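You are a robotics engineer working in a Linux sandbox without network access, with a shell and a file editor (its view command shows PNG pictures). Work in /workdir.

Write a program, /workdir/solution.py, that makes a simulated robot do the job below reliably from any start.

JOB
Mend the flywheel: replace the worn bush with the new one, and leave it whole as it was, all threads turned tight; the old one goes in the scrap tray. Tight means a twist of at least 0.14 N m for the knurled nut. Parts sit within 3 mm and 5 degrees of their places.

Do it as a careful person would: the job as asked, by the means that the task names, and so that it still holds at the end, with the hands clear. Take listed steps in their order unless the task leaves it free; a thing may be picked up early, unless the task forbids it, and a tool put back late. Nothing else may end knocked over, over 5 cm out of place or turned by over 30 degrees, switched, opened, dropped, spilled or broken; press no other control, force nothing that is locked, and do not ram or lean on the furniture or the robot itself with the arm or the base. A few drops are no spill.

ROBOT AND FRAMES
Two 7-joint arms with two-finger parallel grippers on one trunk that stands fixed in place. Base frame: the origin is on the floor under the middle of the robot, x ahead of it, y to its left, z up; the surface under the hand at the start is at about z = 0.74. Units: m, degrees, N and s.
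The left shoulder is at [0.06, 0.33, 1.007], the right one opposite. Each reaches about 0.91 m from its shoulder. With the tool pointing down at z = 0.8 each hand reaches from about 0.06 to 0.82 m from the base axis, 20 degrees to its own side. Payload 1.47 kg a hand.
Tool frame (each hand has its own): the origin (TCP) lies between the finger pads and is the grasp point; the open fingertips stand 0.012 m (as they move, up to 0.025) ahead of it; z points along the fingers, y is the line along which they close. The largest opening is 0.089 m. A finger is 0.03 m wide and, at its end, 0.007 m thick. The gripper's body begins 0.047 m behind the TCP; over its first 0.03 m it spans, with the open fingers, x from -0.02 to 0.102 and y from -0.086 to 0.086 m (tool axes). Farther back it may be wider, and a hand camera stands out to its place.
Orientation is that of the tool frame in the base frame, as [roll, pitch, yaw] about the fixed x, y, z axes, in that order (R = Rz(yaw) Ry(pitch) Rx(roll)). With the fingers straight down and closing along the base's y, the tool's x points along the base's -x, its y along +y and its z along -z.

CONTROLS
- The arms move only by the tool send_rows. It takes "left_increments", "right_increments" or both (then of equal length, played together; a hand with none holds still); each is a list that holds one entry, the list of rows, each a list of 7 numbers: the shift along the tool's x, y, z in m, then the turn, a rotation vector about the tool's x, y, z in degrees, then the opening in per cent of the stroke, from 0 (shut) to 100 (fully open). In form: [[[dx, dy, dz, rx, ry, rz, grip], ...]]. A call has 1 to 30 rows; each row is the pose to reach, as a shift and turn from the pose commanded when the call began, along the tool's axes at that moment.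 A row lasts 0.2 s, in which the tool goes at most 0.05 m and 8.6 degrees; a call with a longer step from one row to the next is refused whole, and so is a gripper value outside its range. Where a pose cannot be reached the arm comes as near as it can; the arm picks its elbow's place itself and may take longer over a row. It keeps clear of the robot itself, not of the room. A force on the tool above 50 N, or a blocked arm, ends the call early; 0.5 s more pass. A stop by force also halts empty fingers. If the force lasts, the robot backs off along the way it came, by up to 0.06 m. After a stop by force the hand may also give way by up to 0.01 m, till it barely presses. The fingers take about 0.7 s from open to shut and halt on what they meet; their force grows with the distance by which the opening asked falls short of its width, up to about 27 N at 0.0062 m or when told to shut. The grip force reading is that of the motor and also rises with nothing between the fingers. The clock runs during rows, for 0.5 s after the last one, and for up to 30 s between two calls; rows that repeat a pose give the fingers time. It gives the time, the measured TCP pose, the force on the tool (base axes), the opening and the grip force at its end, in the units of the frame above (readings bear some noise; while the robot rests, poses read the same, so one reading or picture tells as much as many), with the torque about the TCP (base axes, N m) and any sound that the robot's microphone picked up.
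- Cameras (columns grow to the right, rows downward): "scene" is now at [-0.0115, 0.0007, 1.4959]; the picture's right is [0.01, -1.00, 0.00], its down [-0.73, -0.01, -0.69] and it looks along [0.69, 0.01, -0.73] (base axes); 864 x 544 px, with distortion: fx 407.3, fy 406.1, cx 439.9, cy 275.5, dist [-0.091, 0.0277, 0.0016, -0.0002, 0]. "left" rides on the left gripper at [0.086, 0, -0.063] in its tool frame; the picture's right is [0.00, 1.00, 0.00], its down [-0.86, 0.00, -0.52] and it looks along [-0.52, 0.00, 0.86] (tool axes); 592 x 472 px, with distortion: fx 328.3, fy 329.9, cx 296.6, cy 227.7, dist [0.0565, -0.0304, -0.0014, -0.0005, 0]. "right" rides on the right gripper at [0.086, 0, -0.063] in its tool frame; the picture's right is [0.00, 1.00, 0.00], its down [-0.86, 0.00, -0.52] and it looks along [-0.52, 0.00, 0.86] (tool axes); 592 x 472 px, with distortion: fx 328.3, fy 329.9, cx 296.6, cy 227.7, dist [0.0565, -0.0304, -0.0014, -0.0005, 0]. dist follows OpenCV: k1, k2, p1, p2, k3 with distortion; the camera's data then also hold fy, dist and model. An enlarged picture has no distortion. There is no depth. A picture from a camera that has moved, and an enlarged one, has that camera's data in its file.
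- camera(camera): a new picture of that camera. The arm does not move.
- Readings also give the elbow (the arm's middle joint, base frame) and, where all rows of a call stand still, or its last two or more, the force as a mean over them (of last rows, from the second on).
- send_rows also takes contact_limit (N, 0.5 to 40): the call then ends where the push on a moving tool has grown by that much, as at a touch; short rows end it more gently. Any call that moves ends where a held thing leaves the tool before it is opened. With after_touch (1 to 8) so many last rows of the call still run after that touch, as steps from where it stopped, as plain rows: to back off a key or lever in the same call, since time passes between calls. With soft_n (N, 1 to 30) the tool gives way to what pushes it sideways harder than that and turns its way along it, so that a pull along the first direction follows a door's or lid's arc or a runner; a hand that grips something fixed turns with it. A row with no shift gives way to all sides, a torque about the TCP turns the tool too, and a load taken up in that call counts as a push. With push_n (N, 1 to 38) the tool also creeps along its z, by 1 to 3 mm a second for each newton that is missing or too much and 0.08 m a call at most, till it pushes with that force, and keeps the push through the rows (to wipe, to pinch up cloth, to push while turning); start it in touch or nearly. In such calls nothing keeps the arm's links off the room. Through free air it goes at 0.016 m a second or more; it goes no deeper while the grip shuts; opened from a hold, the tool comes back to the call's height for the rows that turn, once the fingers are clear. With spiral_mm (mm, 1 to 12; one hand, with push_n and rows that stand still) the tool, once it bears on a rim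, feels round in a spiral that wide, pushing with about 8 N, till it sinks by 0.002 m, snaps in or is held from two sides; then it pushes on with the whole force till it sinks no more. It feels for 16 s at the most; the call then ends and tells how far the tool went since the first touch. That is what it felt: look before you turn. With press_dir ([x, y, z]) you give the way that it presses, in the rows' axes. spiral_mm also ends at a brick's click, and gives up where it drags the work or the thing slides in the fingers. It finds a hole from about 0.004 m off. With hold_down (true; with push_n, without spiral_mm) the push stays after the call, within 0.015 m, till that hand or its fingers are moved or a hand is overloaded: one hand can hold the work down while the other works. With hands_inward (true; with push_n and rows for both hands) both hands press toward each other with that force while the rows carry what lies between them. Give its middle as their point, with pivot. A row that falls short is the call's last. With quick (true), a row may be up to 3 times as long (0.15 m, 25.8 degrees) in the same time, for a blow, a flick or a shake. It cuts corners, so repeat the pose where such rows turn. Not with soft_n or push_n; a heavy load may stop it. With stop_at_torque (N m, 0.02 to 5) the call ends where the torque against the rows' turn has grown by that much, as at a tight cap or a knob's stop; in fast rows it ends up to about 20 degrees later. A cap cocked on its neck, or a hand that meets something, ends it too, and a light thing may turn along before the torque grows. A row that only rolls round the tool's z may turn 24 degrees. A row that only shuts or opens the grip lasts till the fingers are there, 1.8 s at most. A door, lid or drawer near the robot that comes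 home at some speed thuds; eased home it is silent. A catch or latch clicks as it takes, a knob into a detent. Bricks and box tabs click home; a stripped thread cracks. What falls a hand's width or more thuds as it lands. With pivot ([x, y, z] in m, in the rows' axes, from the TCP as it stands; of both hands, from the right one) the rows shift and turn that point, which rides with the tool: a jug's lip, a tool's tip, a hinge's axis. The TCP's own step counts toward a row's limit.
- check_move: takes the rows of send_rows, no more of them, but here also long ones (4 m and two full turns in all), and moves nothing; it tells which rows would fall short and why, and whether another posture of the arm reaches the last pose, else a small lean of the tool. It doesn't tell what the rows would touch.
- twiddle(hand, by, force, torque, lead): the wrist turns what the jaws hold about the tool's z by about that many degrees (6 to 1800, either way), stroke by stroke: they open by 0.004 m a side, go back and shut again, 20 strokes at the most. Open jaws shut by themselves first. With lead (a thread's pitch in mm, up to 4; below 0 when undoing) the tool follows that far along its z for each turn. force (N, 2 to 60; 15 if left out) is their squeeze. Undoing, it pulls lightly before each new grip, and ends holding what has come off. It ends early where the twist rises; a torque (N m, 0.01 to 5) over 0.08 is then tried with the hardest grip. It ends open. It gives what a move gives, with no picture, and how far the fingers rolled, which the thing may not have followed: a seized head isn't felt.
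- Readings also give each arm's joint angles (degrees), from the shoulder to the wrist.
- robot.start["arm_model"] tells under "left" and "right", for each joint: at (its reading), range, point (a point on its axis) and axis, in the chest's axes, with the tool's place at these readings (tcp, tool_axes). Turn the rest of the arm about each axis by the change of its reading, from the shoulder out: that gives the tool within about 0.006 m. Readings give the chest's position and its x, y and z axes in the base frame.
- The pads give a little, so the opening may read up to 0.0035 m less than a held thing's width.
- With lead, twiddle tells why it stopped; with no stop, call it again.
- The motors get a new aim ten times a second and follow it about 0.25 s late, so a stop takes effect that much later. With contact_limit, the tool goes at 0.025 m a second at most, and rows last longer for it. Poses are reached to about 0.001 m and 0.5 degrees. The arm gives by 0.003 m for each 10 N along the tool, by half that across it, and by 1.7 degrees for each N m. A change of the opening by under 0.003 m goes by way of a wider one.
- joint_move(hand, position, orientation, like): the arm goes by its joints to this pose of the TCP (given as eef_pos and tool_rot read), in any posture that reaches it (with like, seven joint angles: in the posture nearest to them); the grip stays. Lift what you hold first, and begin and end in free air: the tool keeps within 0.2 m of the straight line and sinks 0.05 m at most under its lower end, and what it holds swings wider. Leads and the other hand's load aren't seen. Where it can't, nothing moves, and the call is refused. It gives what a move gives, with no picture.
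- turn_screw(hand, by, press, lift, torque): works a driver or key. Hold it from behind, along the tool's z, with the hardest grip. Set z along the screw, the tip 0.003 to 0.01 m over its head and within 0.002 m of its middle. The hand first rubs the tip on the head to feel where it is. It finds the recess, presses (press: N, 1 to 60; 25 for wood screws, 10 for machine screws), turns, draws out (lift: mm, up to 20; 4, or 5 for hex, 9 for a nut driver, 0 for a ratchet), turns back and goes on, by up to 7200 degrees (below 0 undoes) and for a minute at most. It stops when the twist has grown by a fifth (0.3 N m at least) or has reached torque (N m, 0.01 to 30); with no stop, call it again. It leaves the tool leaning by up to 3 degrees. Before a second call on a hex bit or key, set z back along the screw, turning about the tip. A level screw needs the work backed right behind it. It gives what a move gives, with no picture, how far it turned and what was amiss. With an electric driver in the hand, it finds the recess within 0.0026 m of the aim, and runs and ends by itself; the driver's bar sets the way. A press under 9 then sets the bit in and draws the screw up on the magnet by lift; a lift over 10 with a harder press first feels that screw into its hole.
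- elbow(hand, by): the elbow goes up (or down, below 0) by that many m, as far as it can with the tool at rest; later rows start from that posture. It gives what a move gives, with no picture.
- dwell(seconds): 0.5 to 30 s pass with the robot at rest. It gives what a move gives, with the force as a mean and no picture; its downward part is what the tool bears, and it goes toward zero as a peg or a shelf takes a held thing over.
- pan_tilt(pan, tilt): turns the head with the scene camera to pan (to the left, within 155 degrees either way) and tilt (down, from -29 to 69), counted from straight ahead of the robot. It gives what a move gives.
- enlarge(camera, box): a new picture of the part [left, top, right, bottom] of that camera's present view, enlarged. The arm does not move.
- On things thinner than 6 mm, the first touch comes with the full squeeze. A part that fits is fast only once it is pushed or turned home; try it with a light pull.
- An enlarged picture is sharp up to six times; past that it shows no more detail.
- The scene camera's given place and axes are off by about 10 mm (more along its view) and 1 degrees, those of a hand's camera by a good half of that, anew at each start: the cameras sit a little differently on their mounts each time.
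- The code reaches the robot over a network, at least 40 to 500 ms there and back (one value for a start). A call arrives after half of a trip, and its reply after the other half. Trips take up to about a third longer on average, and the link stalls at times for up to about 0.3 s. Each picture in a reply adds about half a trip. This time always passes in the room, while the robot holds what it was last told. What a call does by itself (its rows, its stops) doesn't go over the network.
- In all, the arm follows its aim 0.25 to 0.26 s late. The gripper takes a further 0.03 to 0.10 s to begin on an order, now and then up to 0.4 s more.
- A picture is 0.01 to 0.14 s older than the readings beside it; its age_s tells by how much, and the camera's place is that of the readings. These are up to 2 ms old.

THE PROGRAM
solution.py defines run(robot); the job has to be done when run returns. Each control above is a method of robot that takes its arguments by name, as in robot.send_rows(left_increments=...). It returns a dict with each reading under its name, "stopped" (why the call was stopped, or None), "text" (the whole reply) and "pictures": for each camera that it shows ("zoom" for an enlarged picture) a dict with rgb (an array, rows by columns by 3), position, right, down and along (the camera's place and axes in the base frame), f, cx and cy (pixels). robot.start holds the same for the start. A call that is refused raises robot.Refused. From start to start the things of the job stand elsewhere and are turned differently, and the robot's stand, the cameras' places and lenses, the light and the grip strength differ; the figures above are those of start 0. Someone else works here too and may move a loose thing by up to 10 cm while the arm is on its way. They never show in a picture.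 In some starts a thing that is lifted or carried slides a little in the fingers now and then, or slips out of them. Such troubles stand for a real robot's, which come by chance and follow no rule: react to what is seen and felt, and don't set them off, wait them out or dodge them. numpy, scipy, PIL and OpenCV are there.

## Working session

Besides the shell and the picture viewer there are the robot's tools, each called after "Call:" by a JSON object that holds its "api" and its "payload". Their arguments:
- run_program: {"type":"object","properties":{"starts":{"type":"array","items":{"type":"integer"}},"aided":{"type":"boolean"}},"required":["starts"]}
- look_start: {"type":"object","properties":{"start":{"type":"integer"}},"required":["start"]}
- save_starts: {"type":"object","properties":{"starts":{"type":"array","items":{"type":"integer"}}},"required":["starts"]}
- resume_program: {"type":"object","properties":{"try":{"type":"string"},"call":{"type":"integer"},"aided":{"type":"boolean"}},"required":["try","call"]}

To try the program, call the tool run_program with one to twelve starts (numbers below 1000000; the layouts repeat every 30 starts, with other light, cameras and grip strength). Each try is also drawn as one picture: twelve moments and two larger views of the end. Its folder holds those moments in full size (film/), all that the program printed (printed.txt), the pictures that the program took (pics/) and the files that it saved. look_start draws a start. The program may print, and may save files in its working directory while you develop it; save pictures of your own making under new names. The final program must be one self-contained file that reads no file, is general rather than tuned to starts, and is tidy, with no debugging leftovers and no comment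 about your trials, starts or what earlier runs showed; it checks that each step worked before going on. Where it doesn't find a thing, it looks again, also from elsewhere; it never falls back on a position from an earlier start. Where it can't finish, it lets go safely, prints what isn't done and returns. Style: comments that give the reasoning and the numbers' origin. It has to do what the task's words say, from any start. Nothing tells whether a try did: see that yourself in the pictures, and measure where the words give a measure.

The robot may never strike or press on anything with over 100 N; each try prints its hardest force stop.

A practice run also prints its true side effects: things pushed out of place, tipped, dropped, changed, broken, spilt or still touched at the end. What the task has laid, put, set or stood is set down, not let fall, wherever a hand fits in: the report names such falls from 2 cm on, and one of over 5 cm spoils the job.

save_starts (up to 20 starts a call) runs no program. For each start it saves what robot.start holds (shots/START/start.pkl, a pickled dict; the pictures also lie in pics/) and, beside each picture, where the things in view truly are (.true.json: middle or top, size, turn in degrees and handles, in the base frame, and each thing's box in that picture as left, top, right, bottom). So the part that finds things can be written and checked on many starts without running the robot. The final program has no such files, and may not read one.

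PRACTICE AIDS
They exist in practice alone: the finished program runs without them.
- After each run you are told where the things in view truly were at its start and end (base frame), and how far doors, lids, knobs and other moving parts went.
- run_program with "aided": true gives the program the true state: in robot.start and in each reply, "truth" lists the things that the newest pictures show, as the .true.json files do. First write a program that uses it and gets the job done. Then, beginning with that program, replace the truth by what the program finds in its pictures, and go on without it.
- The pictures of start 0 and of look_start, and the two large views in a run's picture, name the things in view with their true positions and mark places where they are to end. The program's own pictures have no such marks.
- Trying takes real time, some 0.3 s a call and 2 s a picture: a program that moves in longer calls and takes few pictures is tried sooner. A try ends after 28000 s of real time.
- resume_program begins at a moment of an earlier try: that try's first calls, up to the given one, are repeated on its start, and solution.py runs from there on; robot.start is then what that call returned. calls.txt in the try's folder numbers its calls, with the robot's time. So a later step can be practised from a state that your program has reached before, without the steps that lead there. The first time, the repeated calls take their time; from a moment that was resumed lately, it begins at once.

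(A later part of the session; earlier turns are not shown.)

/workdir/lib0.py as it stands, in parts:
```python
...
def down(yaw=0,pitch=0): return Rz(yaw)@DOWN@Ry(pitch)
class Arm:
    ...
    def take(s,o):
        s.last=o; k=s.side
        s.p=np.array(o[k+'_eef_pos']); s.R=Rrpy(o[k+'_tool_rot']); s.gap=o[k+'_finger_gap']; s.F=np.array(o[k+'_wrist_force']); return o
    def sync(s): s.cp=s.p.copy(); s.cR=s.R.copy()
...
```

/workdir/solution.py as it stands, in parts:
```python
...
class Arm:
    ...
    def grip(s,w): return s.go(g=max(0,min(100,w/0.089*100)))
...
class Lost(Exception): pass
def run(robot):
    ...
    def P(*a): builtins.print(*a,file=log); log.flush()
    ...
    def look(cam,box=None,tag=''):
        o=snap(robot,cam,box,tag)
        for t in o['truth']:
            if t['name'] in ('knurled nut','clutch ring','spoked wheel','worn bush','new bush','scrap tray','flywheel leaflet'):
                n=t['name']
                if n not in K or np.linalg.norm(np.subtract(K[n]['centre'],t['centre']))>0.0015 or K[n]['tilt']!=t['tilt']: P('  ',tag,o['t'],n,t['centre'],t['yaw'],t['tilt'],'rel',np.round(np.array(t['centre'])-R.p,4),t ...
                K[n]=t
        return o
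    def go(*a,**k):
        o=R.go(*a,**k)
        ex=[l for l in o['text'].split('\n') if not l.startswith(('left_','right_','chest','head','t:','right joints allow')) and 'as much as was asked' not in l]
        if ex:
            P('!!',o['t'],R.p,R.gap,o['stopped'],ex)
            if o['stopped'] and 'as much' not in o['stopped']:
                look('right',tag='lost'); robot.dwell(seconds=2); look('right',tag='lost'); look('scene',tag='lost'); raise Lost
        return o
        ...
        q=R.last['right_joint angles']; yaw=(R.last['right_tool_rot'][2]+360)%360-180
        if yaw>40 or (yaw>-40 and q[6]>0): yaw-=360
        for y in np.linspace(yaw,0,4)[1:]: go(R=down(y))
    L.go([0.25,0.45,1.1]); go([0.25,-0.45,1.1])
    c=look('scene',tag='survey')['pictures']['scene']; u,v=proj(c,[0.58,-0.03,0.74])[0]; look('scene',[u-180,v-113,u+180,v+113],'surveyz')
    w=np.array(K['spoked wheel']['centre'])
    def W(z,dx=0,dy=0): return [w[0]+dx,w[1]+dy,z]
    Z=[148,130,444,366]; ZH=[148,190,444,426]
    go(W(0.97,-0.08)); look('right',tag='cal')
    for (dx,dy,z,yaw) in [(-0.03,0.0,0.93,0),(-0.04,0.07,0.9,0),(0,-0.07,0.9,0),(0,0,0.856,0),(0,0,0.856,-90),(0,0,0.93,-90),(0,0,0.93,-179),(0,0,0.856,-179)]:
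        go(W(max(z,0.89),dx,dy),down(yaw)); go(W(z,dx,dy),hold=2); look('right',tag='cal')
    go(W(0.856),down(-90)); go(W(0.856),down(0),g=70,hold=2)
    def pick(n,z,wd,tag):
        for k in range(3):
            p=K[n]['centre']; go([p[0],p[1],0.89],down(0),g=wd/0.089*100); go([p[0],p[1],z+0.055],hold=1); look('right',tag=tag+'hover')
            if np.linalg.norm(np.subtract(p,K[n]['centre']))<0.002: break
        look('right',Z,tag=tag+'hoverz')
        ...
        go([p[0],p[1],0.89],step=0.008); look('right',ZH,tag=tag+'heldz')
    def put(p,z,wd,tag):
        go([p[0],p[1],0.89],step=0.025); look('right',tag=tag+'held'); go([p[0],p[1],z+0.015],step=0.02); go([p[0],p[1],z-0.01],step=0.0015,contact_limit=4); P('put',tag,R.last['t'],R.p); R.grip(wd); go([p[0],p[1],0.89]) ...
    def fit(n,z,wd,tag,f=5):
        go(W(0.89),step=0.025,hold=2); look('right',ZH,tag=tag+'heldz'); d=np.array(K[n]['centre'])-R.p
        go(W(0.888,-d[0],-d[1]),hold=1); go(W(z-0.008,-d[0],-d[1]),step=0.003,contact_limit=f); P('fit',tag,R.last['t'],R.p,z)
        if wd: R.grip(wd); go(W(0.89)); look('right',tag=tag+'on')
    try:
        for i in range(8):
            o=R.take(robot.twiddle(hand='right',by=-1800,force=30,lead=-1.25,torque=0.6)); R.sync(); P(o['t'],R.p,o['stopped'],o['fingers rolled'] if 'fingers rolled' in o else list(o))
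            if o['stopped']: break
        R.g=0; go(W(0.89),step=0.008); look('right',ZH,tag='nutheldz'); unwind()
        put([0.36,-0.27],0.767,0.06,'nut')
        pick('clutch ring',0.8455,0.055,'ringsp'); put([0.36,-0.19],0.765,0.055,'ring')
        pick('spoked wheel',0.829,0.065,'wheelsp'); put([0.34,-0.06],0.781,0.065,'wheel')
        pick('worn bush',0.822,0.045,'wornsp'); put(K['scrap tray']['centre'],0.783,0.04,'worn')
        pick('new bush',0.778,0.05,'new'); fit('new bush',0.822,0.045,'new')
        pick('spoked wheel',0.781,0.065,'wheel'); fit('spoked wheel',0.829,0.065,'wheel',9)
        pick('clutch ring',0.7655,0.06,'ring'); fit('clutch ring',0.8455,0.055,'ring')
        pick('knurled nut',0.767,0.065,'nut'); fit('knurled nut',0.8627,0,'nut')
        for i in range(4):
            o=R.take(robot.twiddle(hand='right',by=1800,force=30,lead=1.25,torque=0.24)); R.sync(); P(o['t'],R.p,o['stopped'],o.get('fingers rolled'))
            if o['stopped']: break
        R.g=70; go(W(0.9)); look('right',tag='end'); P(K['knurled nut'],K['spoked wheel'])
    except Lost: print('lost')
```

Call:
{"api": "run_program", "payload": {"starts": [2,3,4,5,8,16,22,29], "aided": true}}

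```text
start 2: the program crashed; ended at 5 s after 3 calls; force stops 0; side effects: none; picture: runs/011_start2/film.png
truly, at the start (base frame, m): new bush middle [0.484, -0.061, 0.757], turned -157.0 degrees; spoked wheel middle [0.617, -0.053, 0.804], turned -90.0 degrees; clutch ring middle [0.617, -0.053, 0.824], turned -90.0 degrees; knurled nut middle [0.617, -0.053, 0.836], turned -90.0 degrees; scrap top [0.55, 0.126, 0.744], turned 102.0 degrees; scrap tray middle [0.55, 0.126, 0.751], turned 102.0 degrees; form slice middle [0.519, 0.327, 0.75], turned -94.0 degrees; finial middle [0.627, 0.242, 0.751], turned -90.0 degrees; form slice middle [0.624, 0.327, 0.75], turned -87.0 degrees; form slice middle [0.514, 0.447, 0.75], turned -85.0 degrees
truly, at the end (base frame, m): new bush middle [0.484, -0.061, 0.757], turned -157.0 degrees; spoked wheel middle [0.617, -0.053, 0.804], turned -90.0 degrees; clutch ring middle [0.617, -0.053, 0.824], turned -90.0 degrees; knurled nut middle [0.617, -0.053, 0.836], turned -90.0 degrees; scrap top [0.55, 0.126, 0.744], turned 102.0 degrees; form slice middle [0.514, 0.447, 0.75], turned -85.0 degrees
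Traceback (most recent call last):
  File "solution.py", line 92, in run
    c=look('scene',tag='survey')['pictures']['scene']; u,v=proj(c,[0.58,-0.03,0.74])[0]; look('scene',[u-180,v-113,u+180,v+113],'surveyz')
      ~~~~^^^^^^^^^^^^^^^^^^^^^^
  File "solution.py", line 76, in look
    if n not in K or np.linalg.norm(np.subtract(K[n]['centre'],t['centre']))>0.0015 or K[n]['tilt']!=t['tilt']: P('  ',tag,o['t'],n,t['centre'],t['yaw'],t['tilt'],'rel',np.round(np.array(t['centre'])-R.p,4),t['size'] if n not in K else '')
                                                                                                                           ~^^^^^
KeyError: 't'

start 3: the program crashed; ended at 6 s after 3 calls; force stops 0; side effects: none; picture: runs/011_start3/film.png
truly, at the start (base frame, m): new bush middle [0.526, -0.098, 0.757], turned -146.0 degrees; spoked wheel middle [0.617, -0.103, 0.804], turned -90.0 degrees; clutch ring middle [0.617, -0.103, 0.824], turned -90.0 degrees; knurled nut middle [0.617, -0.103, 0.836], turned -90.0 degrees; scrap top [0.502, 0.094, 0.744], turned -155.0 degrees; scrap tray middle [0.502, 0.094, 0.751], turned -155.0 degrees; form slice middle [0.519, 0.277, 0.75], turned -94.0 degrees
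truly, at the end (base frame, m): new bush middle [0.526, -0.098, 0.757], turned -146.0 degrees; spoked wheel middle [0.617, -0.103, 0.804], turned -90.0 degrees; clutch ring middle [0.617, -0.103, 0.824], turned -90.0 degrees; knurled nut middle [0.617, -0.103, 0.836], turned -90.0 degrees; scrap top [0.502, 0.094, 0.744], turned -155.0 degrees; form slice middle [0.514, 0.397, 0.75], turned -85.0 degrees
Traceback (most recent call last):
  File "solution.py", line 92, in run
    c=look('scene',tag='survey')['pictures']['scene']; u,v=proj(c,[0.58,-0.03,0.74])[0]; look('scene',[u-180,v-113,u+180,v+113],'surveyz')
      ~~~~^^^^^^^^^^^^^^^^^^^^^^
  File "solution.py", line 76, in look
    if n not in K or np.linalg.norm(np.subtract(K[n]['centre'],t['centre']))>0.0015 or K[n]['tilt']!=t['tilt']: P('  ',tag,o['t'],n,t['centre'],t['yaw'],t['tilt'],'rel',np.round(np.array(t['centre'])-R.p,4),t['size'] if n not in K else '')
                                                                                                                           ~^^^^^
KeyError: 't'

start 4: the program crashed; ended at 5 s after 3 calls; force stops 0; side effects: none; picture: runs/011_start4/film.png
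truly, at the start (base frame, m): new bush middle [0.547, -0.236, 0.757], turned -179.0 degrees; spoked wheel middle [0.667, -0.203, 0.804], turned -90.0 degrees; clutch ring middle [0.667, -0.203, 0.824], turned -90.0 degrees; knurled nut middle [0.667, -0.203, 0.836], turned -90.0 degrees; scrap top [0.614, -0.016, 0.744], turned -159.0 degrees; scrap tray middle [0.614, -0.016, 0.751], turned -159.0 degrees; form slice middle [0.569, 0.177, 0.75], turned -94.0 degrees; finial middle [0.677, 0.092, 0.751], turned -90.0 degrees; form slice middle [0.674, 0.177, 0.75], turned -87.0 degrees
truly, at the end (base frame, m): new bush middle [0.547, -0.236, 0.757], turned -179.0 degrees; spoked wheel middle [0.667, -0.203, 0.804], turned -90.0 degrees; clutch ring middle [0.667, -0.203, 0.824], turned -90.0 degrees; knurled nut middle [0.667, -0.203, 0.836], turned -90.0 degrees; scrap top [0.614, -0.016, 0.744], turned -159.0 degrees
Traceback (most recent call last):
  File "solution.py", line 92, in run
    c=look('scene',tag='survey')['pictures']['scene']; u,v=proj(c,[0.58,-0.03,0.74])[0]; look('scene',[u-180,v-113,u+180,v+113],'surveyz')
      ~~~~^^^^^^^^^^^^^^^^^^^^^^
  File "solution.py", line 76, in look
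    if n not in K or np.linalg.norm(np.subtract(K[n]['centre'],t['centre']))>0.0015 or K[n]['tilt']!=t['tilt']: P('  ',tag,o['t'],n,t['centre'],t['yaw'],t['tilt'],'rel',np.round(np.array(t['centre'])-R.p,4),t['size'] if n not in K else '')
                                                                                                                           ~^^^^^
KeyError: 't'

start 5: the program crashed; ended at 7 s after 3 calls; force stops 0; side effects: none; picture: runs/011_start5/film.png
truly, at the start (base frame, m): new bush middle [0.564, -0.164, 0.757], turned 122.0 degrees; spoked wheel middle [0.717, -0.153, 0.804], turned -90.0 degrees; clutch ring middle [0.717, -0.153, 0.824], turned -90.0 degrees; knurled nut middle [0.717, -0.153, 0.836], turned -90.0 degrees; scrap top [0.641, -0.002, 0.744], turned 178.0 degrees; scrap tray middle [0.641, -0.002, 0.751], turned 178.0 degrees
truly, at the end (base frame, m): new bush middle [0.564, -0.164, 0.757], turned 122.0 degrees; spoked wheel middle [0.717, -0.153, 0.804], turned -90.0 degrees; clutch ring middle [0.717, -0.153, 0.824], turned -90.0 degrees; knurled nut middle [0.717, -0.153, 0.836], turned -90.0 degrees; scrap top [0.641, -0.002, 0.744], turned 178.0 degrees
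Traceback (most recent call last):
  File "solution.py", line 92, in run
    c=look('scene',tag='survey')['pictures']['scene']; u,v=proj(c,[0.58,-0.03,0.74])[0]; look('scene',[u-180,v-113,u+180,v+113],'surveyz')
      ~~~~^^^^^^^^^^^^^^^^^^^^^^
  File "solution.py", line 76, in look
    if n not in K or np.linalg.norm(np.subtract(K[n]['centre'],t['centre']))>0.0015 or K[n]['tilt']!=t['tilt']: P('  ',tag,o['t'],n,t['centre'],t['yaw'],t['tilt'],'rel',np.round(np.array(t['centre'])-R.p,4),t['size'] if n not in K else '')
                                                                                                                           ~^^^^^
KeyError: 't'

start 8: the program crashed; ended at 6 s after 3 calls; force stops 0; side effects: none; picture: runs/011_start8/film.png
truly, at the start (base frame, m): new bush middle [0.506, -0.18, 0.757], turned 37.0 degrees; spoked wheel middle [0.617, -0.103, 0.804], turned -90.0 degrees; clutch ring middle [0.617, -0.103, 0.824], turned -90.0 degrees; knurled nut middle [0.617, -0.103, 0.836], turned -90.0 degrees; scrap top [0.584, 0.082, 0.744], turned 4.0 degrees; form slice middle [0.519, 0.277, 0.75], turned -94.0 degrees; scrap tray middle [0.584, 0.082, 0.751], turned 4.0 degrees
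truly, at the end (base frame, m): new bush middle [0.506, -0.18, 0.757], turned 37.0 degrees; spoked wheel middle [0.617, -0.103, 0.804], turned -90.0 degrees; clutch ring middle [0.617, -0.103, 0.824], turned -90.0 degrees; knurled nut middle [0.617, -0.103, 0.836], turned -90.0 degrees; scrap top [0.584, 0.082, 0.744], turned 4.0 degrees; form slice middle [0.514, 0.397, 0.75], turned -85.0 degrees
Traceback (most recent call last):
  File "solution.py", line 92, in run
    c=look('scene',tag='survey')['pictures']['scene']; u,v=proj(c,[0.58,-0.03,0.74])[0]; look('scene',[u-180,v-113,u+180,v+113],'surveyz')
      ~~~~^^^^^^^^^^^^^^^^^^^^^^
  File "solution.py", line 76, in look
    if n not in K or np.linalg.norm(np.subtract(K[n]['centre'],t['centre']))>0.0015 or K[n]['tilt']!=t['tilt']: P('  ',tag,o['t'],n,t['centre'],t['yaw'],t['tilt'],'rel',np.round(np.array(t['centre'])-R.p,4),t['size'] if n not in K else '')
                                                                                                                           ~^^^^^
KeyError: 't'

start 16: the program crashed; ended at 5 s after 3 calls; force stops 0; side effects: none; picture: runs/011_start16/film.png
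truly, at the start (base frame, m): new bush middle [0.47, -0.216, 0.757], turned 134.0 degrees; spoked wheel middle [0.617, -0.203, 0.804], turned -90.0 degrees; clutch ring middle [0.617, -0.203, 0.824], turned -90.0 degrees; knurled nut middle [0.617, -0.203, 0.836], turned -90.0 degrees; scrap top [0.579, -0.076, 0.744], turned -76.0 degrees; form slice middle [0.519, 0.177, 0.75], turned -94.0 degrees; finial middle [0.627, 0.092, 0.751], turned -90.0 degrees; scrap tray middle [0.579, -0.076, 0.751], turned -76.0 degrees
truly, at the end (base frame, m): new bush middle [0.47, -0.216, 0.757], turned 134.0 degrees; spoked wheel middle [0.617, -0.203, 0.804], turned -90.0 degrees; clutch ring middle [0.617, -0.203, 0.824], turned -90.0 degrees; knurled nut middle [0.617, -0.203, 0.836], turned -90.0 degrees; scrap top [0.579, -0.076, 0.744], turned -76.0 degrees
Traceback (most recent call last):
  File "solution.py", line 92, in run
    c=look('scene',tag='survey')['pictures']['scene']; u,v=proj(c,[0.58,-0.03,0.74])[0]; look('scene',[u-180,v-113,u+180,v+113],'surveyz')
      ~~~~^^^^^^^^^^^^^^^^^^^^^^
  File "solution.py", line 76, in look
    if n not in K or np.linalg.norm(np.subtract(K[n]['centre'],t['centre']))>0.0015 or K[n]['tilt']!=t['tilt']: P('  ',tag,o['t'],n,t['centre'],t['yaw'],t['tilt'],'rel',np.round(np.array(t['centre'])-R.p,4),t['size'] if n not in K else '')
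                                                                                                                           ~^^^^^
KeyError: 't'

start 22: the program crashed; ended at 6 s after 3 calls; force stops 0; side effects: none; picture: runs/011_start22/film.png
truly, at the start (base frame, m): new bush middle [0.529, -0.143, 0.757], turned 84.0 degrees; spoked wheel middle [0.617, -0.153, 0.804], turned -90.0 degrees; clutch ring middle [0.617, -0.153, 0.824], turned -90.0 degrees; knurled nut middle [0.617, -0.153, 0.836], turned -90.0 degrees; scrap top [0.572, 0.012, 0.744], turned -81.0 degrees; scrap tray middle [0.572, 0.012, 0.751], turned -81.0 degrees; form slice middle [0.519, 0.227, 0.75], turned -94.0 degrees; finial middle [0.627, 0.142, 0.751], turned -90.0 degrees; form slice middle [0.624, 0.227, 0.75], turned -87.0 degrees
truly, at the end (base frame, m): new bush middle [0.529, -0.143, 0.757], turned 84.0 degrees; spoked wheel middle [0.617, -0.153, 0.804], turned -90.0 degrees; clutch ring middle [0.617, -0.153, 0.824], turned -90.0 degrees; knurled nut middle [0.617, -0.153, 0.836], turned -90.0 degrees; scrap top [0.572, 0.012, 0.744], turned -81.0 degrees
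Traceback (most recent call last):
  File "solution.py", line 92, in run
    c=look('scene',tag='survey')['pictures']['scene']; u,v=proj(c,[0.58,-0.03,0.74])[0]; look('scene',[u-180,v-113,u+180,v+113],'surveyz')
      ~~~~^^^^^^^^^^^^^^^^^^^^^^
  File "solution.py", line 76, in look
    if n not in K or np.linalg.norm(np.subtract(K[n]['centre'],t['centre']))>0.0015 or K[n]['tilt']!=t['tilt']: P('  ',tag,o['t'],n,t['centre'],t['yaw'],t['tilt'],'rel',np.round(np.array(t['centre'])-R.p,4),t['size'] if n not in K else '')
                                                                                                                           ~^^^^^
KeyError: 't'

start 29: the program crashed; ended at 6 s after 3 calls; force stops 0; side effects: none; picture: runs/011_start29/film.png
truly, at the start (base frame, m): new bush middle [0.582, 0.03, 0.757], turned 121.0 degrees; spoked wheel middle [0.717, -0.103, 0.804], turned -90.0 degrees; clutch ring middle [0.717, -0.103, 0.824], turned -90.0 degrees; knurled nut middle [0.717, -0.103, 0.836], turned -90.0 degrees; scrap top [0.591, -0.11, 0.744], turned 54.0 degrees; form slice middle [0.619, 0.277, 0.75], turned -94.0 degrees; scrap tray middle [0.591, -0.11, 0.751], turned 54.0 degrees
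truly, at the end (base frame, m): new bush middle [0.582, 0.03, 0.757], turned 121.0 degrees; spoked wheel middle [0.717, -0.103, 0.804], turned -90.0 degrees; clutch ring middle [0.717, -0.103, 0.824], turned -90.0 degrees; knurled nut middle [0.717, -0.103, 0.836], turned -90.0 degrees; scrap top [0.591, -0.11, 0.744], turned 54.0 degrees
Traceback (most recent call last):
  File "solution.py", line 92, in run
    c=look('scene',tag='survey')['pictures']['scene']; u,v=proj(c,[0.58,-0.03,0.74])[0]; look('scene',[u-180,v-113,u+180,v+113],'surveyz')
      ~~~~^^^^^^^^^^^^^^^^^^^^^^
  File "solution.py", line 76, in look
    if n not in K or np.linalg.norm(np.subtract(K[n]['centre'],t['centre']))>0.0015 or K[n]['tilt']!=t['tilt']: P('  ',tag,o['t'],n,t['centre'],t['yaw'],t['tilt'],'rel',np.round(np.array(t['centre'])-R.p,4),t['size'] if n not in K else '')
                                                                                                                           ~^^^^^
KeyError: 't'
```

```bash
cd /workdir; sed -i "s/P('  ',tag,o\['t'\]/P('  ',tag,R.last['t']/" solution.py; cp solution.py explore1.py
```

```text
(no output)
```

Call:
{"api": "run_program", "payload": {"starts": [29], "aided": true}}

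```text
start 29: the program ran to its end; ended at 78 s after 56 calls; force stops 0; side effects: bw nut is still touched; picture: runs/012_start29/film.png
truly, at the start (base frame, m): new bush middle [0.582, 0.03, 0.757], turned 121.0 degrees; spoked wheel middle [0.717, -0.103, 0.804], turned -90.0 degrees; clutch ring middle [0.717, -0.103, 0.824], turned -90.0 degrees; knurled nut middle [0.717, -0.103, 0.836], turned -90.0 degrees; scrap top [0.591, -0.11, 0.744], turned 54.0 degrees; form slice middle [0.619, 0.277, 0.75], turned -94.0 degrees; scrap tray middle [0.591, -0.11, 0.751], turned 54.0 degrees
truly, at the end (base frame, m): new bush middle [0.582, 0.03, 0.757], turned 121.0 degrees; spoked wheel middle [0.717, -0.103, 0.804], turned -90.0 degrees; clutch ring middle [0.717, -0.103, 0.824], turned -90.0 degrees; knurled nut middle [0.717, -0.103, 0.836], turned -89.0 degrees; scrap top [0.591, -0.11, 0.744], turned 54.0 degrees; scrap tray middle [0.591, -0.11, 0.751], turned 54.0 degrees; flywheel leaflet middle [0.971, -0.086, 0.873], turned -89.0 degrees; finial middle [0.727, 0.192, 0.751], turned -90.0 degrees; form slice middle [0.724, 0.277, 0.75], turned -87.0 degrees; form slice middle [0.619, 0.277, 0.75], turned -94.0 degrees; form slice middle [0.836, 0.277, 0.75], turned -95.0 degrees
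lost
```

```bash
cd /workdir; cat runs/012_start29/log.txt | cut -c1-260
```

```text
   survey 5.2 new bush [0.582, 0.03, 0.757] 121.0 0 rel [ 0.3303  0.4783 -0.3437] [0.035, 0.035, 0.035]
   survey 5.2 spoked wheel [0.717, -0.103, 0.804] -90.0 0 rel [ 0.4653  0.3453 -0.2967] [0.134, 0.132, 0.032]
   survey 5.2 clutch ring [0.717, -0.103, 0.824] -90.0 0 rel [ 0.4653  0.3453 -0.2767] [0.036, 0.036, 0.008]
   survey 5.2 knurled nut [0.717, -0.103, 0.836] -90.0 0 rel [ 0.4653  0.3453 -0.2647] [0.04, 0.04, 0.016]
   cal 9.2 scrap tray [0.591, -0.11, 0.751] 54.0 0 rel [-0.0483 -0.0067 -0.2198] [0.11, 0.085, 0.022]
   cal 9.2 flywheel leaflet [0.971, -0.086, 0.873] -89.0 0 rel [ 0.3317  0.0173 -0.0978] [0.42, 0.193, 0.265]
!! 14.0 [ 0.6802 -0.0468  0.9064] 0.0888 None ['right hand out of reach, approached as far as the arm can: row 2 (row 2: joint 1 at its end (1 is at the shoulder); short by 0.016 m and 0.0 degrees)']
45.9 [ 0.718  -0.1182  0.8698] the jaws are shut, and hold nothing 0.0
put nut 61.0 [ 0.3597 -0.2686  0.7645]
grip clutch ring 72.1 0.0398 27.7
!! 74.4 [ 0.7186 -0.1002  0.8966] 0.0002 stopped in row 6 (right hand): the arm was blocked; the commanded pose is now the measured one ['stops so far: 1', 'stopped in row 6 (right hand): the arm was blocked; the commanded pose is now the measured one']
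```

```bash
cd /workdir; cat lib0.py > solution.py; cat >> solution.py <<'E'
def run(robot):
    R=Arm(robot,'right'); L=Arm(robot,'left')
    def ex(o): return [l[:200] for l in o['text'].split('\n') if not l.startswith(('left_','right_','chest','head'))]
    def go(A,p,Rm=None,**k):
        A.sync(); o=A.go(p,Rm,**k); print(A.side,p,np.round((A.p-p)*1000,1),o[A.side+'_tool_rot'],np.round(o[A.side+'_joint angles']).astype(int),ex(o))
    go(L,[0.25,0.45,1.1])
    for like in ([20,0,0,90,0,90,-160],):
        try:
            o=R.take(robot.joint_move(hand='right',position=[0.5,-0.2,1.05],orientation=[180,0,180],like=like)); print(o['right_joint angles'],ex(o))
        except robot.Refused as e: print('refused',e)
    go(R,[0.717,-0.103,0.93],down(0))
    for i in range(4): go(R,[0.717,-0.103,0.89],down(0))
    go(R,[0.717,-0.103,0.89],down(-90)); go(R,[0.717,-0.103,0.89],down(-179))
    go(R,[0.717,-0.103,0.89],down(-30))
    for i in range(3): go(R,[0.45,-0.25,0.8],down(-30))
    go(R,[0.35,-0.1,0.8],down(0));go(R,[0.35,0.1,0.8],down(0));go(R,[0.55,0.13,0.85],down(0));
    go(R,[0.25,-0.45,1.1],down(0)); go(R,[0.45,-0.25,0.9],down(0)); go(R,[0.717,-0.103,0.9],down(0))
    o=robot.check_move(right_increments=[[[-0.01,0,0,0,0,0,100],[-0.05,0,0,0,0,0,100]]]); print(o)
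    o=robot.check_move(right_increments=[[[0.05,0,0,0,0,0,100]]]); print(o)
E
```

```text
(no output)
```

Call:
{"api": "run_program", "payload": {"starts": [29]}}

```text
start 29: the program ran to its end; ended at 42 s after 21 calls; force stops 0; side effects: none; picture: runs/013_start29/film.png
truly, at the start (base frame, m): new bush middle [0.582, 0.03, 0.757], turned 121.0 degrees; spoked wheel middle [0.717, -0.103, 0.804], turned -90.0 degrees; clutch ring middle [0.717, -0.103, 0.824], turned -90.0 degrees; knurled nut middle [0.717, -0.103, 0.836], turned -90.0 degrees; scrap top [0.591, -0.11, 0.744], turned 54.0 degrees; form slice middle [0.619, 0.277, 0.75], turned -94.0 degrees; scrap tray middle [0.591, -0.11, 0.751], turned 54.0 degrees
truly, at the end (base frame, m): new bush middle [0.582, 0.03, 0.757], turned 121.0 degrees; spoked wheel middle [0.717, -0.103, 0.804], turned -90.0 degrees; clutch ring middle [0.717, -0.103, 0.824], turned -90.0 degrees; knurled nut middle [0.717, -0.103, 0.836], turned -90.0 degrees; scrap top [0.591, -0.11, 0.744], turned 54.0 degrees; scrap tray middle [0.591, -0.11, 0.751], turned 54.0 degrees; flywheel leaflet middle [0.971, -0.086, 0.873], turned -89.0 degrees; finial middle [0.727, 0.192, 0.751], turned -90.0 degrees; form slice middle [0.724, 0.277, 0.75], turned -87.0 degrees; form slice middle [0.619, 0.277, 0.75], turned -94.0 degrees; form slice middle [0.836, 0.277, 0.75], turned -95.0 degrees
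ints allow a turn about the tool's z of: [170.0, -200.0]"]
right [0.717, -0.103, 0.89] [ 0.1 -0.3 -0.3] [179.8, 0.1, 150.1] [  20   54   -3   49    2   77 -132] ['t: 21.2', "right joints allow a turn about the tool's z of: [320.0, -50.0]"]
right [0.45, -0.25, 0.8] [-0.1 -1.3  2.4] [179.7, 0.2, 150.2] [  18    4   -7  144    1   32 -140] ['t: 23.5', "right joints allow a turn about the tool's z of: [310.0, -30.0]"]
right [0.45, -0.25, 0.8] [ 0.2  1.  -0.7] [-179.6, 0.0, 149.7] [  18    5   -6  143    0   32 -138] ['t: 24.4', "right joints allow a turn about the tool's z of: [320.0, -30.0]"]
right [0.45, -0.25, 0.8] [-0.4 -0.4 -0.8] [180.0, -0.3, 150.2] [  18    4   -6  144    1   32 -140] ['t: 25.2', "right joints allow a turn about the tool's z of: [320.0, -30.0]"]
right [0.35, -0.1, 0.8] [ 1.   2.6 -0.2] [-179.8, 0.2, -180.0] [  31    0    8  149   -1   31 -141] ['t: 27.0', "right joints allow a turn about the tool's z of: [310.0, -30.0]"]
right [0.35, 0.1, 0.8] [-1.9 -2.1  1.4] [179.9, -0.1, 179.9] [  46   22   11  118   -6   40 -120] ['t: 28.9', "right joints allow a turn about the tool's z of: [340.0, -90.0]"]
right [0.55, 0.13, 0.85] [ 0.2  0.5 -2.3] [179.8, -0.2, 179.9] [  39   48    7   66   -5   66 -134] ['t: 30.8', "right joints allow a turn about the tool's z of: [330.0, -50.0]"]
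right [0.25, -0.45, 1.1] [1.5 1.4 1.6] [180.0, 0.3, -179.9] [  45  -70  -31  130  -32  114 -160] ['t: 35.2', "right joints allow a turn about the tool's z of: [360.0, -70.0]"]
right [0.45, -0.25, 0.9] [-0.3  0.   1.2] [-179.9, -0.2, -180.0] [  85  -26  -70  136  -29   57 -146] ['t: 37.8', "right joints allow a turn about the tool's z of: [340.0, -50.0]"]
right [0.717, -0.103, 0.9] [-1.  -0.3 -2.1] [179.9, 0.4, 180.0] [ 175  -69 -110   46  -62   91 -142] ['t: 41.2', "right joints allow a turn about the tool's z of: [310.0, -30.0]"]
{'stopped': None, 'text': 'right hand would fall short: row 1, 2 (row 1: joint 1 at its end (1 is at the shoulder); short by 0.008 m and 0.0 degrees; no clear posture reaches the last pose from here; it does with the tool turned by [21.0, -21.0, 0.0] degrees about the base axes)', 'right hand would fall short': 'row 1, 2 (row 1: joint 1 at its end (1 is at the shoulder); short by 0.008 m and 0.0 degrees; no clear posture reaches the last pose from here; it does with the tool turned by [21.0, -21.0, 0.0] degrees about the base axes)', 'pictures': {}}
{'stopped': None, 'text': 'every row is in reach', 'every row is in reach': '', 'pictures': {}}
```

```bash
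cd /workdir; cat runs/013_start29/printed.txt | sed "s/joints allow a turn about the tool's z of//" | head -9
```

```text
left [0.25, 0.45, 1.1] [ 0.4 -1.   1.9] [-179.8, 0.1, -179.9] [  46  -71  -31  130  -32  114 -159] ['t: 2.4', "left : [70.0, -360.0]"]
[19.1, -3.8, -2.6, 107.5, -0.2, 76.6, -163.4] ['t: 4.6']
right [0.717, -0.103, 0.93] [1.6 2.3 3.3] [179.9, 0.2, 179.9] [  19   57    0   36    0   86 -161] ['t: 6.6', "right : [350.0, -20.0]"]
right [0.717, -0.103, 0.89] [-1.4 -2.2 -2.3] [180.0, 0.0, 179.9] [  19   53    0   51    0   76 -161] ['t: 7.8', "right : [350.0, -20.0]"]
right [0.717, -0.103, 0.89] [-0.4  0.2 -0.6] [180.0, 0.1, -180.0] [  19   54    0   49    0   77 -161] ['t: 8.7', "right : [350.0, -20.0]"]
right [0.717, -0.103, 0.89] [-0.5  0.  -0.4] [180.0, 0.1, 179.9] [  19   54    0   49    0   77 -161] ['t: 9.6', "right : [350.0, -20.0]"]
right [0.717, -0.103, 0.89] [0.7 0.4 0.6] [-180.0, -0.3, -179.7] [  19   55    0   47    0   78 -161] ['t: 10.7', "right : [350.0, -20.0]"]
right [0.717, -0.103, 0.89] [ 0.2 -0.6 -0.2] [-179.9, 0.1, 90.1] [ 24  55 -12  48  10  78 -75] ['t: 13.7', "right : [260.0, -110.0]"]
right [0.717, -0.103, 0.89] [0.  0.3 0.6] [-179.9, 0.0, 0.8] [ 30  56 -26  48  22  79  10] ['t: 16.8', "right : [170.0, -200.0]"]
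```

```bash
cd /workdir; python3 - <<'E'
s=open('explore1.py').read()
s=s.replace("        o=R.go(*a,**k)\n","        R.sync(); k.setdefault('hold',0 if 'contact_limit' in k else 2)\n        if len(a)==1 and 'R' not in k: k['R']=down(R.last['right_tool_rot'][2]-180)\n        o=R.go(*a,**k)\n")
s=s.replace("    go(W(0.97,-0.08)); look","    R.take(robot.joint_move(hand='right',position=[0.5,-0.2,1.05],orientation=[180,0,180],like=[20,0,0,90,0,90,-160]))\n    go(W(0.97,-0.08)); look")
s=s.replace("[0.36,-0.27]","[w[0]-0.24,w[1]-0.08]").replace("[0.36,-0.19]","[w[0]-0.24,w[1]-0.0]").replace("[0.34,-0.06]","[w[0]-0.26,w[1]+0.13]")
open('explore1.py','w').write(s); open('solution.py','w').write(s)
E
```

```text
(no output)
```

Call:
{"api": "run_program", "payload": {"starts": [29], "aided": true}}

```text
start 29: the program ran to its end; ended at 576 s after 158 calls; force stops 0; side effects: none; picture: runs/014_start29/film.png
truly, at the start (base frame, m): new bush middle [0.582, 0.03, 0.757], turned 121.0 degrees; spoked wheel middle [0.717, -0.103, 0.804], turned -90.0 degrees; clutch ring middle [0.717, -0.103, 0.824], turned -90.0 degrees; knurled nut middle [0.717, -0.103, 0.836], turned -90.0 degrees; scrap top [0.591, -0.11, 0.744], turned 54.0 degrees; form slice middle [0.619, 0.277, 0.75], turned -94.0 degrees; scrap tray middle [0.591, -0.11, 0.751], turned 54.0 degrees
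truly, at the end (base frame, m): new bush middle [0.717, -0.103, 0.802], turned 115.0 degrees; spoked wheel middle [0.717, -0.103, 0.804], turned -90.0 degrees; clutch ring middle [0.717, -0.103, 0.824], turned -90.0 degrees; knurled nut middle [0.717, -0.103, 0.836], turned 93.0 degrees; worn bush middle [0.593, -0.109, 0.761], turned -92.0 degrees; scrap top [0.591, -0.11, 0.744], turned 54.0 degrees; scrap tray middle [0.591, -0.11, 0.751], turned 54.0 degrees; flywheel leaflet middle [0.971, -0.086, 0.873], turned -89.0 degrees; finial middle [0.727, 0.192, 0.751], turned -90.0 degrees; form slice middle [0.724, 0.277, 0.75], turned -87.0 degrees; form slice middle [0.619, 0.277, 0.75], turned -94.0 degrees; form slice middle [0.836, 0.277, 0.75], turned -95.0 degrees
```

```bash
cd /workdir; cat runs/014_start29/log.txt | cut -c1-200 | tail -n +7
```

```text
108.8 [ 0.7168 -0.1025  0.8603] None -720.0
171.9 [ 0.7172 -0.1026  0.8631] None -720.0
245.7 [ 0.7178 -0.1025  0.8755] it has come off its thread and is still held -910.0
   nutheldz 247.1 knurled nut [0.716, -0.104, 0.863] 101.0 1 rel [ 0.0001 -0.0001 -0.027 ] 
   nutheld 254.4 knurled nut [0.478, -0.184, 0.863] 90.0 1 rel [ 0.0001  0.0002 -0.027 ] 
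put nut 259.1 [ 0.4771 -0.1826  0.775 ]
   nutput 261.8 knurled nut [0.477, -0.183, 0.748] 90.0 0 rel [ 0.0007 -0.0029 -0.1423] 
grip clutch ring 269.6 0.0359 27.9
   ringspheldz 271.9 clutch ring [0.717, -0.105, 0.869] -90.0 0 rel [ 0.     -0.0005 -0.021 ] 
   ringspheldz 271.9 worn bush [0.717, -0.103, 0.802] -90.0 0 rel [ 0.      0.0015 -0.088 ] [0.035, 0.035, 0.035]
   ringheld 275.2 clutch ring [0.476, -0.103, 0.869] -90.0 1 rel [ 0.      0.0002 -0.0205] 
put ring 281.1 [ 0.4774 -0.1027  0.7648]
   ringput 284.2 clutch ring [0.477, -0.103, 0.744] -90.0 0 rel [-0.0005  0.0003 -0.146 ] 
grip spoked wheel 292.4 0.0429 27.7
   wheelspheldz 295.0 spoked wheel [0.719, -0.102, 0.865] -90.0 0 rel [ 0.0011 -0.0004 -0.0246] 
   wheelheld 298.7 spoked wheel [0.458, 0.026, 0.865] -90.0 0 rel [ 0.0013 -0.0003 -0.0245] 
put wheel 304.4 [0.4567 0.027  0.7809]
   wheelput 307.3 spoked wheel [0.458, 0.027, 0.756] -90.0 0 rel [ 0.0017  0.001  -0.1342] 
grip worn bush 315.3 0.022 28.2
   wornspheldz 318.2 worn bush [0.719, -0.103, 0.871] -91.0 0 rel [ 0.001   0.0001 -0.0195] 
   wornheld 320.7 worn bush [0.591, -0.111, 0.871] -92.0 1 rel [ 0.0009  0.0002 -0.019 ] 
put worn 326.8 [ 0.5918 -0.1083  0.7806]
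   wornput 329.6 worn bush [0.593, -0.109, 0.761] -92.0 0 rel [ 0.0023  0.001  -0.1277] 
   newhover 332.9 new bush [0.672, 0.0, 0.757] 117.0 0 rel [ 0.0893 -0.0301 -0.0758] 
grip new bush 340.2 0.0217 27.6
   newheldz 344.0 new bush [0.671, -0.001, 0.869] 117.0 0 rel [-0.0012  0.0001 -0.0208] 
   newheldz 346.4 new bush [0.714, -0.104, 0.868] 117.0 0 rel [-0.0012 -0.0002 -0.0208] 
fit new 351.2 [ 0.7183 -0.1023  0.8512] 0.822
   newon 353.6 new bush [0.717, -0.103, 0.802] 114.0 0 rel [ 0.0013 -0.0002 -0.0879] 
grip spoked wheel 362.3 0.0428 27.7
   wheelheldz 366.1 spoked wheel [0.461, 0.028, 0.867] -90.0 0 rel [ 0.002   0.0003 -0.0239] 
   wheelheldz 369.9 spoked wheel [0.718, -0.103, 0.865] -90.0 0 rel [ 0.001  -0.0005 -0.0244] 
fit wheel 376.7 [ 0.7161 -0.1031  0.8284] 0.829
   wheelon 379.4 spoked wheel [0.717, -0.103, 0.804] -90.0 0 rel [-0.0019  0.0001 -0.0861] 
grip clutch ring 387.9 0.0361 27.9
   ringheldz 392.2 clutch ring [0.477, -0.103, 0.867] -90.0 0 rel [-0.0006 -0.0001 -0.0218] 
   ringheldz 395.6 clutch ring [0.717, -0.103, 0.869] -90.0 0 rel [-0.0008 -0.0002 -0.0217] 
fit ring 400.9 [ 0.7178 -0.1029  0.846 ] 0.8455
   ringon 403.5 clutch ring [0.717, -0.103, 0.824] -90.0 0 rel [ 0.0011  0.0006 -0.066 ] 
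grip knurled nut 411.8 0.0401 27.2
   nutheldz 416.1 knurled nut [0.476, -0.185, 0.87] 90.0 1 rel [-0.0013 -0.0005 -0.0197] 
   nutheldz 419.6 knurled nut [0.716, -0.101, 0.871] 90.0 1 rel [-0.0007  0.0002 -0.02  ] 
fit nut 423.8 [ 0.7177 -0.1029  0.8635] 0.8627
489.9 [ 0.7171 -0.1027  0.8591] None 1210.0
552.6 [ 0.7166 -0.1029  0.8561] None 920.0
574.3 [ 0.7166 -0.1027  0.8554] the twist at the wrist rose to the torque asked for 22.0
   end 575.8 knurled nut [0.717, -0.103, 0.836] 93.0 0 rel [ 0.0004  0.0001 -0.0645] 
{'name': 'knurled nut', 'centre': [0.717, -0.103, 0.836], 'size': [0.04, 0.04, 0.016], 'yaw': 93.0, 'tilt': 0, 'foot_top_z': [0.828, 0.844]} {'name': 'spoked wheel', 'centre': [0.717, -0.103, 0.804], 
```

```bash
cd /workdir; python3 - <<'E'
s=open('explore1.py').read()
a=s.index("        for i in range(8):\n            o=R.take(robot.twiddle"); b=s.index("        put([w[0]-0.24,w[1]-0.08]")
s=s[:a]+'''        def roll(a,g,dz=0,st=24,**k):
            n=int(np.ceil(abs(a)/st)); o=R.take(robot.send_rows(right_increments=[[[0,0,dz*i/n,0,0,a*i/n,g] for i in range(1,n+1)]],**k)); R.sync(); R.g=g; return o
        def S(t): P(t,R.last['t'],np.round((R.p-W(0))*1000,1),R.last['right_tool_rot'],R.F,R.last['right_moment'],R.gap,R.last['right_joint angles'][6],(R.last['stopped'] or '')[:60])
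        for i in range(10):
            roll(288,62); z=0.856+min(i*0.001,0.008); go(W(z),hold=0); R.grip(0); S('grip')
            try: roll(-288,0,-0.001)
            except robot.Refused as e: P(e); roll(-288,0)
            S('turned')
            if i>=6:
                o=go(R.p+[0,0,0.005],step=0.001,contact_limit=4); S('pull')
                if not o['stopped']: break
            R.grip(0.055)
        R.g=0; go(W(0.89),step=0.008); look('right',ZH,tag='nutheldz')
'''+s[b:]
a=s.index("        for i in range(4):\n            o=R.take(robot.twiddle"); b=s.index("        R.g=70; go(W(0.9))")
s=s[:a]+'''        z=R.p[2]
        for i in range(10):
            o=roll(288,0,0.001,24 if i<7 else 10,stop_at_torque=0.2); S('turned')
            if o['stopped']: R.take(robot.dwell(seconds=1)); S('rest'); R.grip(0.055); break
            R.grip(0.055); roll(-288,62); z-=0.001; go(W(z),hold=0); R.grip(0)
'''+s[b:]
open('explore2.py','w').write(s); open('solution.py','w').write(s)
E
```

```text
(no output)
```

Call:
{"api": "run_program", "payload": {"starts": [5], "aided": true}}

```text
start 5: the program ran to its end; ended at 442 s after 231 calls; force stops 0; side effects: none; picture: runs/015_start5/film.png
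truly, at the start (base frame, m): new bush middle [0.564, -0.164, 0.757], turned 122.0 degrees; spoked wheel middle [0.717, -0.153, 0.804], turned -90.0 degrees; clutch ring middle [0.717, -0.153, 0.824], turned -90.0 degrees; knurled nut middle [0.717, -0.153, 0.836], turned -90.0 degrees; scrap top [0.641, -0.002, 0.744], turned 178.0 degrees; scrap tray middle [0.641, -0.002, 0.751], turned 178.0 degrees
truly, at the end (base frame, m): new bush middle [0.717, -0.153, 0.802], turned 120.0 degrees; spoked wheel middle [0.716, -0.153, 0.804], turned -90.0 degrees; clutch ring middle [0.717, -0.153, 0.824], turned -90.0 degrees; knurled nut middle [0.717, -0.153, 0.836], turned -21.0 degrees; worn bush middle [0.643, -0.002, 0.761], turned -88.0 degrees; scrap top [0.641, -0.002, 0.744], turned 178.0 degrees; scrap tray middle [0.641, -0.002, 0.751], turned 178.0 degrees; flywheel leaflet middle [0.954, -0.18, 0.873], turned -89.0 degrees; finial middle [0.727, 0.142, 0.751], turned -90.0 degrees; form slice middle [0.724, 0.227, 0.75], turned -87.0 degrees; form slice middle [0.619, 0.227, 0.75], turned -94.0 degrees; form slice middle [0.836, 0.227, 0.75], turned -95.0 degrees
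```

```bash
cd /workdir; cat runs/015_start5/log.txt | cut -c1-170 | grep -v '^   '
```

```text
grip 59.9 [-1.000e-01 -2.000e-01  8.561e+02] [179.9, 0.1, -107.9] [ 0.1 -0.8  0.3] [-0.01, 0.05, -0.02] 0.0388 106.6 
turned 63.1 [-1.100e+00  2.000e-01  8.567e+02] [179.8, 0.0, -179.7] [-2.1 -1.1 -0.7] [0.0, -0.02, -0.06] 0.0384 -164.5 
grip 70.1 [-1.000e-01  2.000e-01  8.574e+02] [179.9, 0.0, -107.9] [ 2.7 -0.8  1.4] [0.02, 0.0, -0.02] 0.0398 106.5 
turned 73.4 [1.000e-01 1.000e-01 8.581e+02] [179.9, 0.2, -179.9] [5.  2.3 0.1] [-0.03, -0.09, -0.03] 0.0398 -164.4 
grip 80.8 [-2.000e-01 -4.000e-01  8.577e+02] [-179.8, -0.3, -107.8] [-0.1 -1.1  0. ] [0.03, -0.03, 0.06] 0.0396 107.5 
turned 84.8 [8.000e-01 3.000e-01 8.583e+02] [179.9, 0.2, -179.9] [ 0.8  2.3 -3.2] [0.02, -0.05, 0.04] 0.0386 -163.9 
grip 92.5 [0.00e+00 1.00e-01 8.59e+02] [-180.0, -0.4, -108.0] [-0.1 -0.7  0.2] [-0.04, -0.06, -0.02] 0.0396 107.4 
turned 95.8 [-2.000e-01  2.000e-01  8.592e+02] [-179.8, -0.2, -179.7] [-0.7  0.9  1.5] [0.02, 0.03, 0.01] 0.0396 -164.0 
grip 103.2 [  0.    0.  860.1] [179.6, 0.0, -108.0] [ 2.3 -0.8 -0.4] [-0.03, -0.04, -0.01] 0.0398 107.3 
turned 106.4 [-3.000e-01  4.000e-01  8.607e+02] [-179.9, -0.2, -179.8] [ 1.8 -0.3 -1.7] [0.02, 0.0, -0.02] 0.0393 -164.5 
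grip 113.4 [1.000e-01 4.000e-01 8.606e+02] [179.9, -0.3, -108.1] [ 3.1 -0.6  0.3] [0.01, -0.05, -0.04] 0.0394 107.4 
turned 116.6 [3.000e-01 3.000e-01 8.613e+02] [-179.8, -0.4, 180.0] [ 0.6 -0.1  0.1] [0.02, -0.04, 0.04] 0.0394 -163.6 
grip 123.7 [3.000e-01 3.000e-01 8.619e+02] [-179.9, 0.2, -107.8] [-4.1 -0.1  1.6] [-0.02, 0.03, 0.0] 0.0401 107.0 
turned 127.0 [4.000e-01 3.000e-01 8.626e+02] [180.0, 0.0, -179.9] [-2.9  0.1 -4.1] [0.02, -0.02, 0.03] 0.0401 -164.3 
pull 128.6 [3.000e-01 3.000e-01 8.626e+02] [180.0, 0.3, -179.6] [-2.3 -0.7 -0.7] [0.02, 0.08, 0.0] 0.0401 -164.5 stopped in row 3 (right hand): the force on the tool chan
grip 136.0 [-4.000e-01 -1.000e+00  8.628e+02] [179.9, 0.0, -107.9] [ 0.9  0.4 -1.4] [0.0, 0.0, 0.01] 0.0387 107.6 
turned 139.3 [-1.600e+00 -3.000e-01  8.632e+02] [179.8, 0.1, -179.9] [ 2.3  1.6 -1.4] [0.03, -0.03, -0.01] 0.0387 -164.0 
pull 141.2 [-1.100e+00 -6.000e-01  8.663e+02] [179.9, 0.1, 179.8] [0.2 0.5 0. ] [0.04, 0.0, -0.03] 0.0387 -163.8 stopped in row 6 (right hand): the force on the tool chan
grip 148.4 [-1.000e-01 -1.000e-01  8.631e+02] [179.9, 0.1, -108.1] [0.1 0.2 0.3] [0.01, 0.01, 0.01] 0.0398 108.0 
turned 151.7 [ 7.000e-01 -4.000e-01  8.653e+02] [179.8, 0.1, -179.8] [-0.2  0.5  0. ] [0.03, -0.03, -0.01] 0.0398 -163.7 
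pull 153.8 [7.000e-01 1.000e-01 8.704e+02] [179.8, 0.0, -180.0] [-0.2 -0.1 -1.1] [-0.01, -0.03, 0.0] 0.0398 -163.5 
put nut 166.0 [ 0.4774 -0.2329  0.767 ]
grip clutch ring 178.9 0.0352 24.9
put ring 192.3 [ 0.4768 -0.1525  0.7647]
grip spoked wheel 205.7 0.0428 24.7
put wheel 219.2 [ 0.459  -0.0231  0.7801]
grip worn bush 232.1 0.0221 25.0
put worn 245.0 [ 0.6428 -0.0016  0.7838]
grip new bush 257.7 0.0219 25.1
fit new 270.0 [ 0.7215 -0.1544  0.8652] 0.822
grip spoked wheel 283.5 0.0429 25.2
fit wheel 300.0 [ 0.7139 -0.1526  0.83  ] 0.829
grip clutch ring 313.6 0.0357 24.8
fit ring 328.3 [ 0.7185 -0.1528  0.8445] 0.8455
grip knurled nut 342.1 0.0399 24.8
fit nut 355.9 [ 0.719  -0.1526  0.8625] 0.8627
turned 359.1 [5.000e-01 1.200e+00 8.612e+02] [179.4, 0.3, -108.1] [-5.5  0.  -0.3] [-0.03, -0.1, 0.0] 0.0395 111.0 
turned 371.2 [-1.000e-01  0.000e+00  8.611e+02] [-179.7, 0.1, -108.2] [ 3.6 -0.4  1.7] [-0.01, 0.08, 0.03] 0.0386 111.0 
turned 382.1 [4.000e-01 1.200e+00 8.597e+02] [179.8, 0.1, -108.0] [-4.3  1.2  0.9] [0.03, 0.03, -0.02] 0.0399 111.1 
turned 393.0 [1.000e-01 7.000e-01 8.584e+02] [179.9, 0.3, -108.2] [-1.2 -0.5  4.1] [0.06, 0.07, 0.03] 0.0385 111.2 
turned 403.8 [0.000e+00 5.000e-01 8.578e+02] [-179.9, 0.1, -107.9] [ 0.4 -0.6 -0.1] [0.05, 0.04, -0.04] 0.0397 111.0 
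turned 414.5 [1.000e-01 8.000e-01 8.567e+02] [180.0, -0.2, -108.3] [0.4 0.6 0. ] [0.02, -0.04, 0.03] 0.039 111.7 
turned 425.3 [1.000e-01 1.000e-01 8.559e+02] [179.7, -0.1, -108.1] [-1.9 -2.1  0.1] [-0.03, 0.05, 0.0] 0.0391 110.9 
turned 436.8 [1.000e-01 3.000e-01 8.539e+02] [-179.7, 0.1, 24.4] [ 0.6  1.4 -0.4] [0.0, 0.02, -0.26] 0.0384 -13.7 stopped in row 17 (right hand): the torque grew by the a
rest 438.7 [1.000e-01 3.000e-01 8.539e+02] [-179.7, 0.1, 24.5] [0.  0.6 1.1] [0.02, 0.04, -0.26] 0.0384 -13.8 
{'name': 'knurled nut', 'centre': [0.717, -0.153, 0.836], 'size': [0.04, 0.04, 0.016], 'yaw': -21.0, 'tilt': 0, 'foot_top_z': [0.828, 0.844]} {'name': 'spoked wheel', 'ce
```

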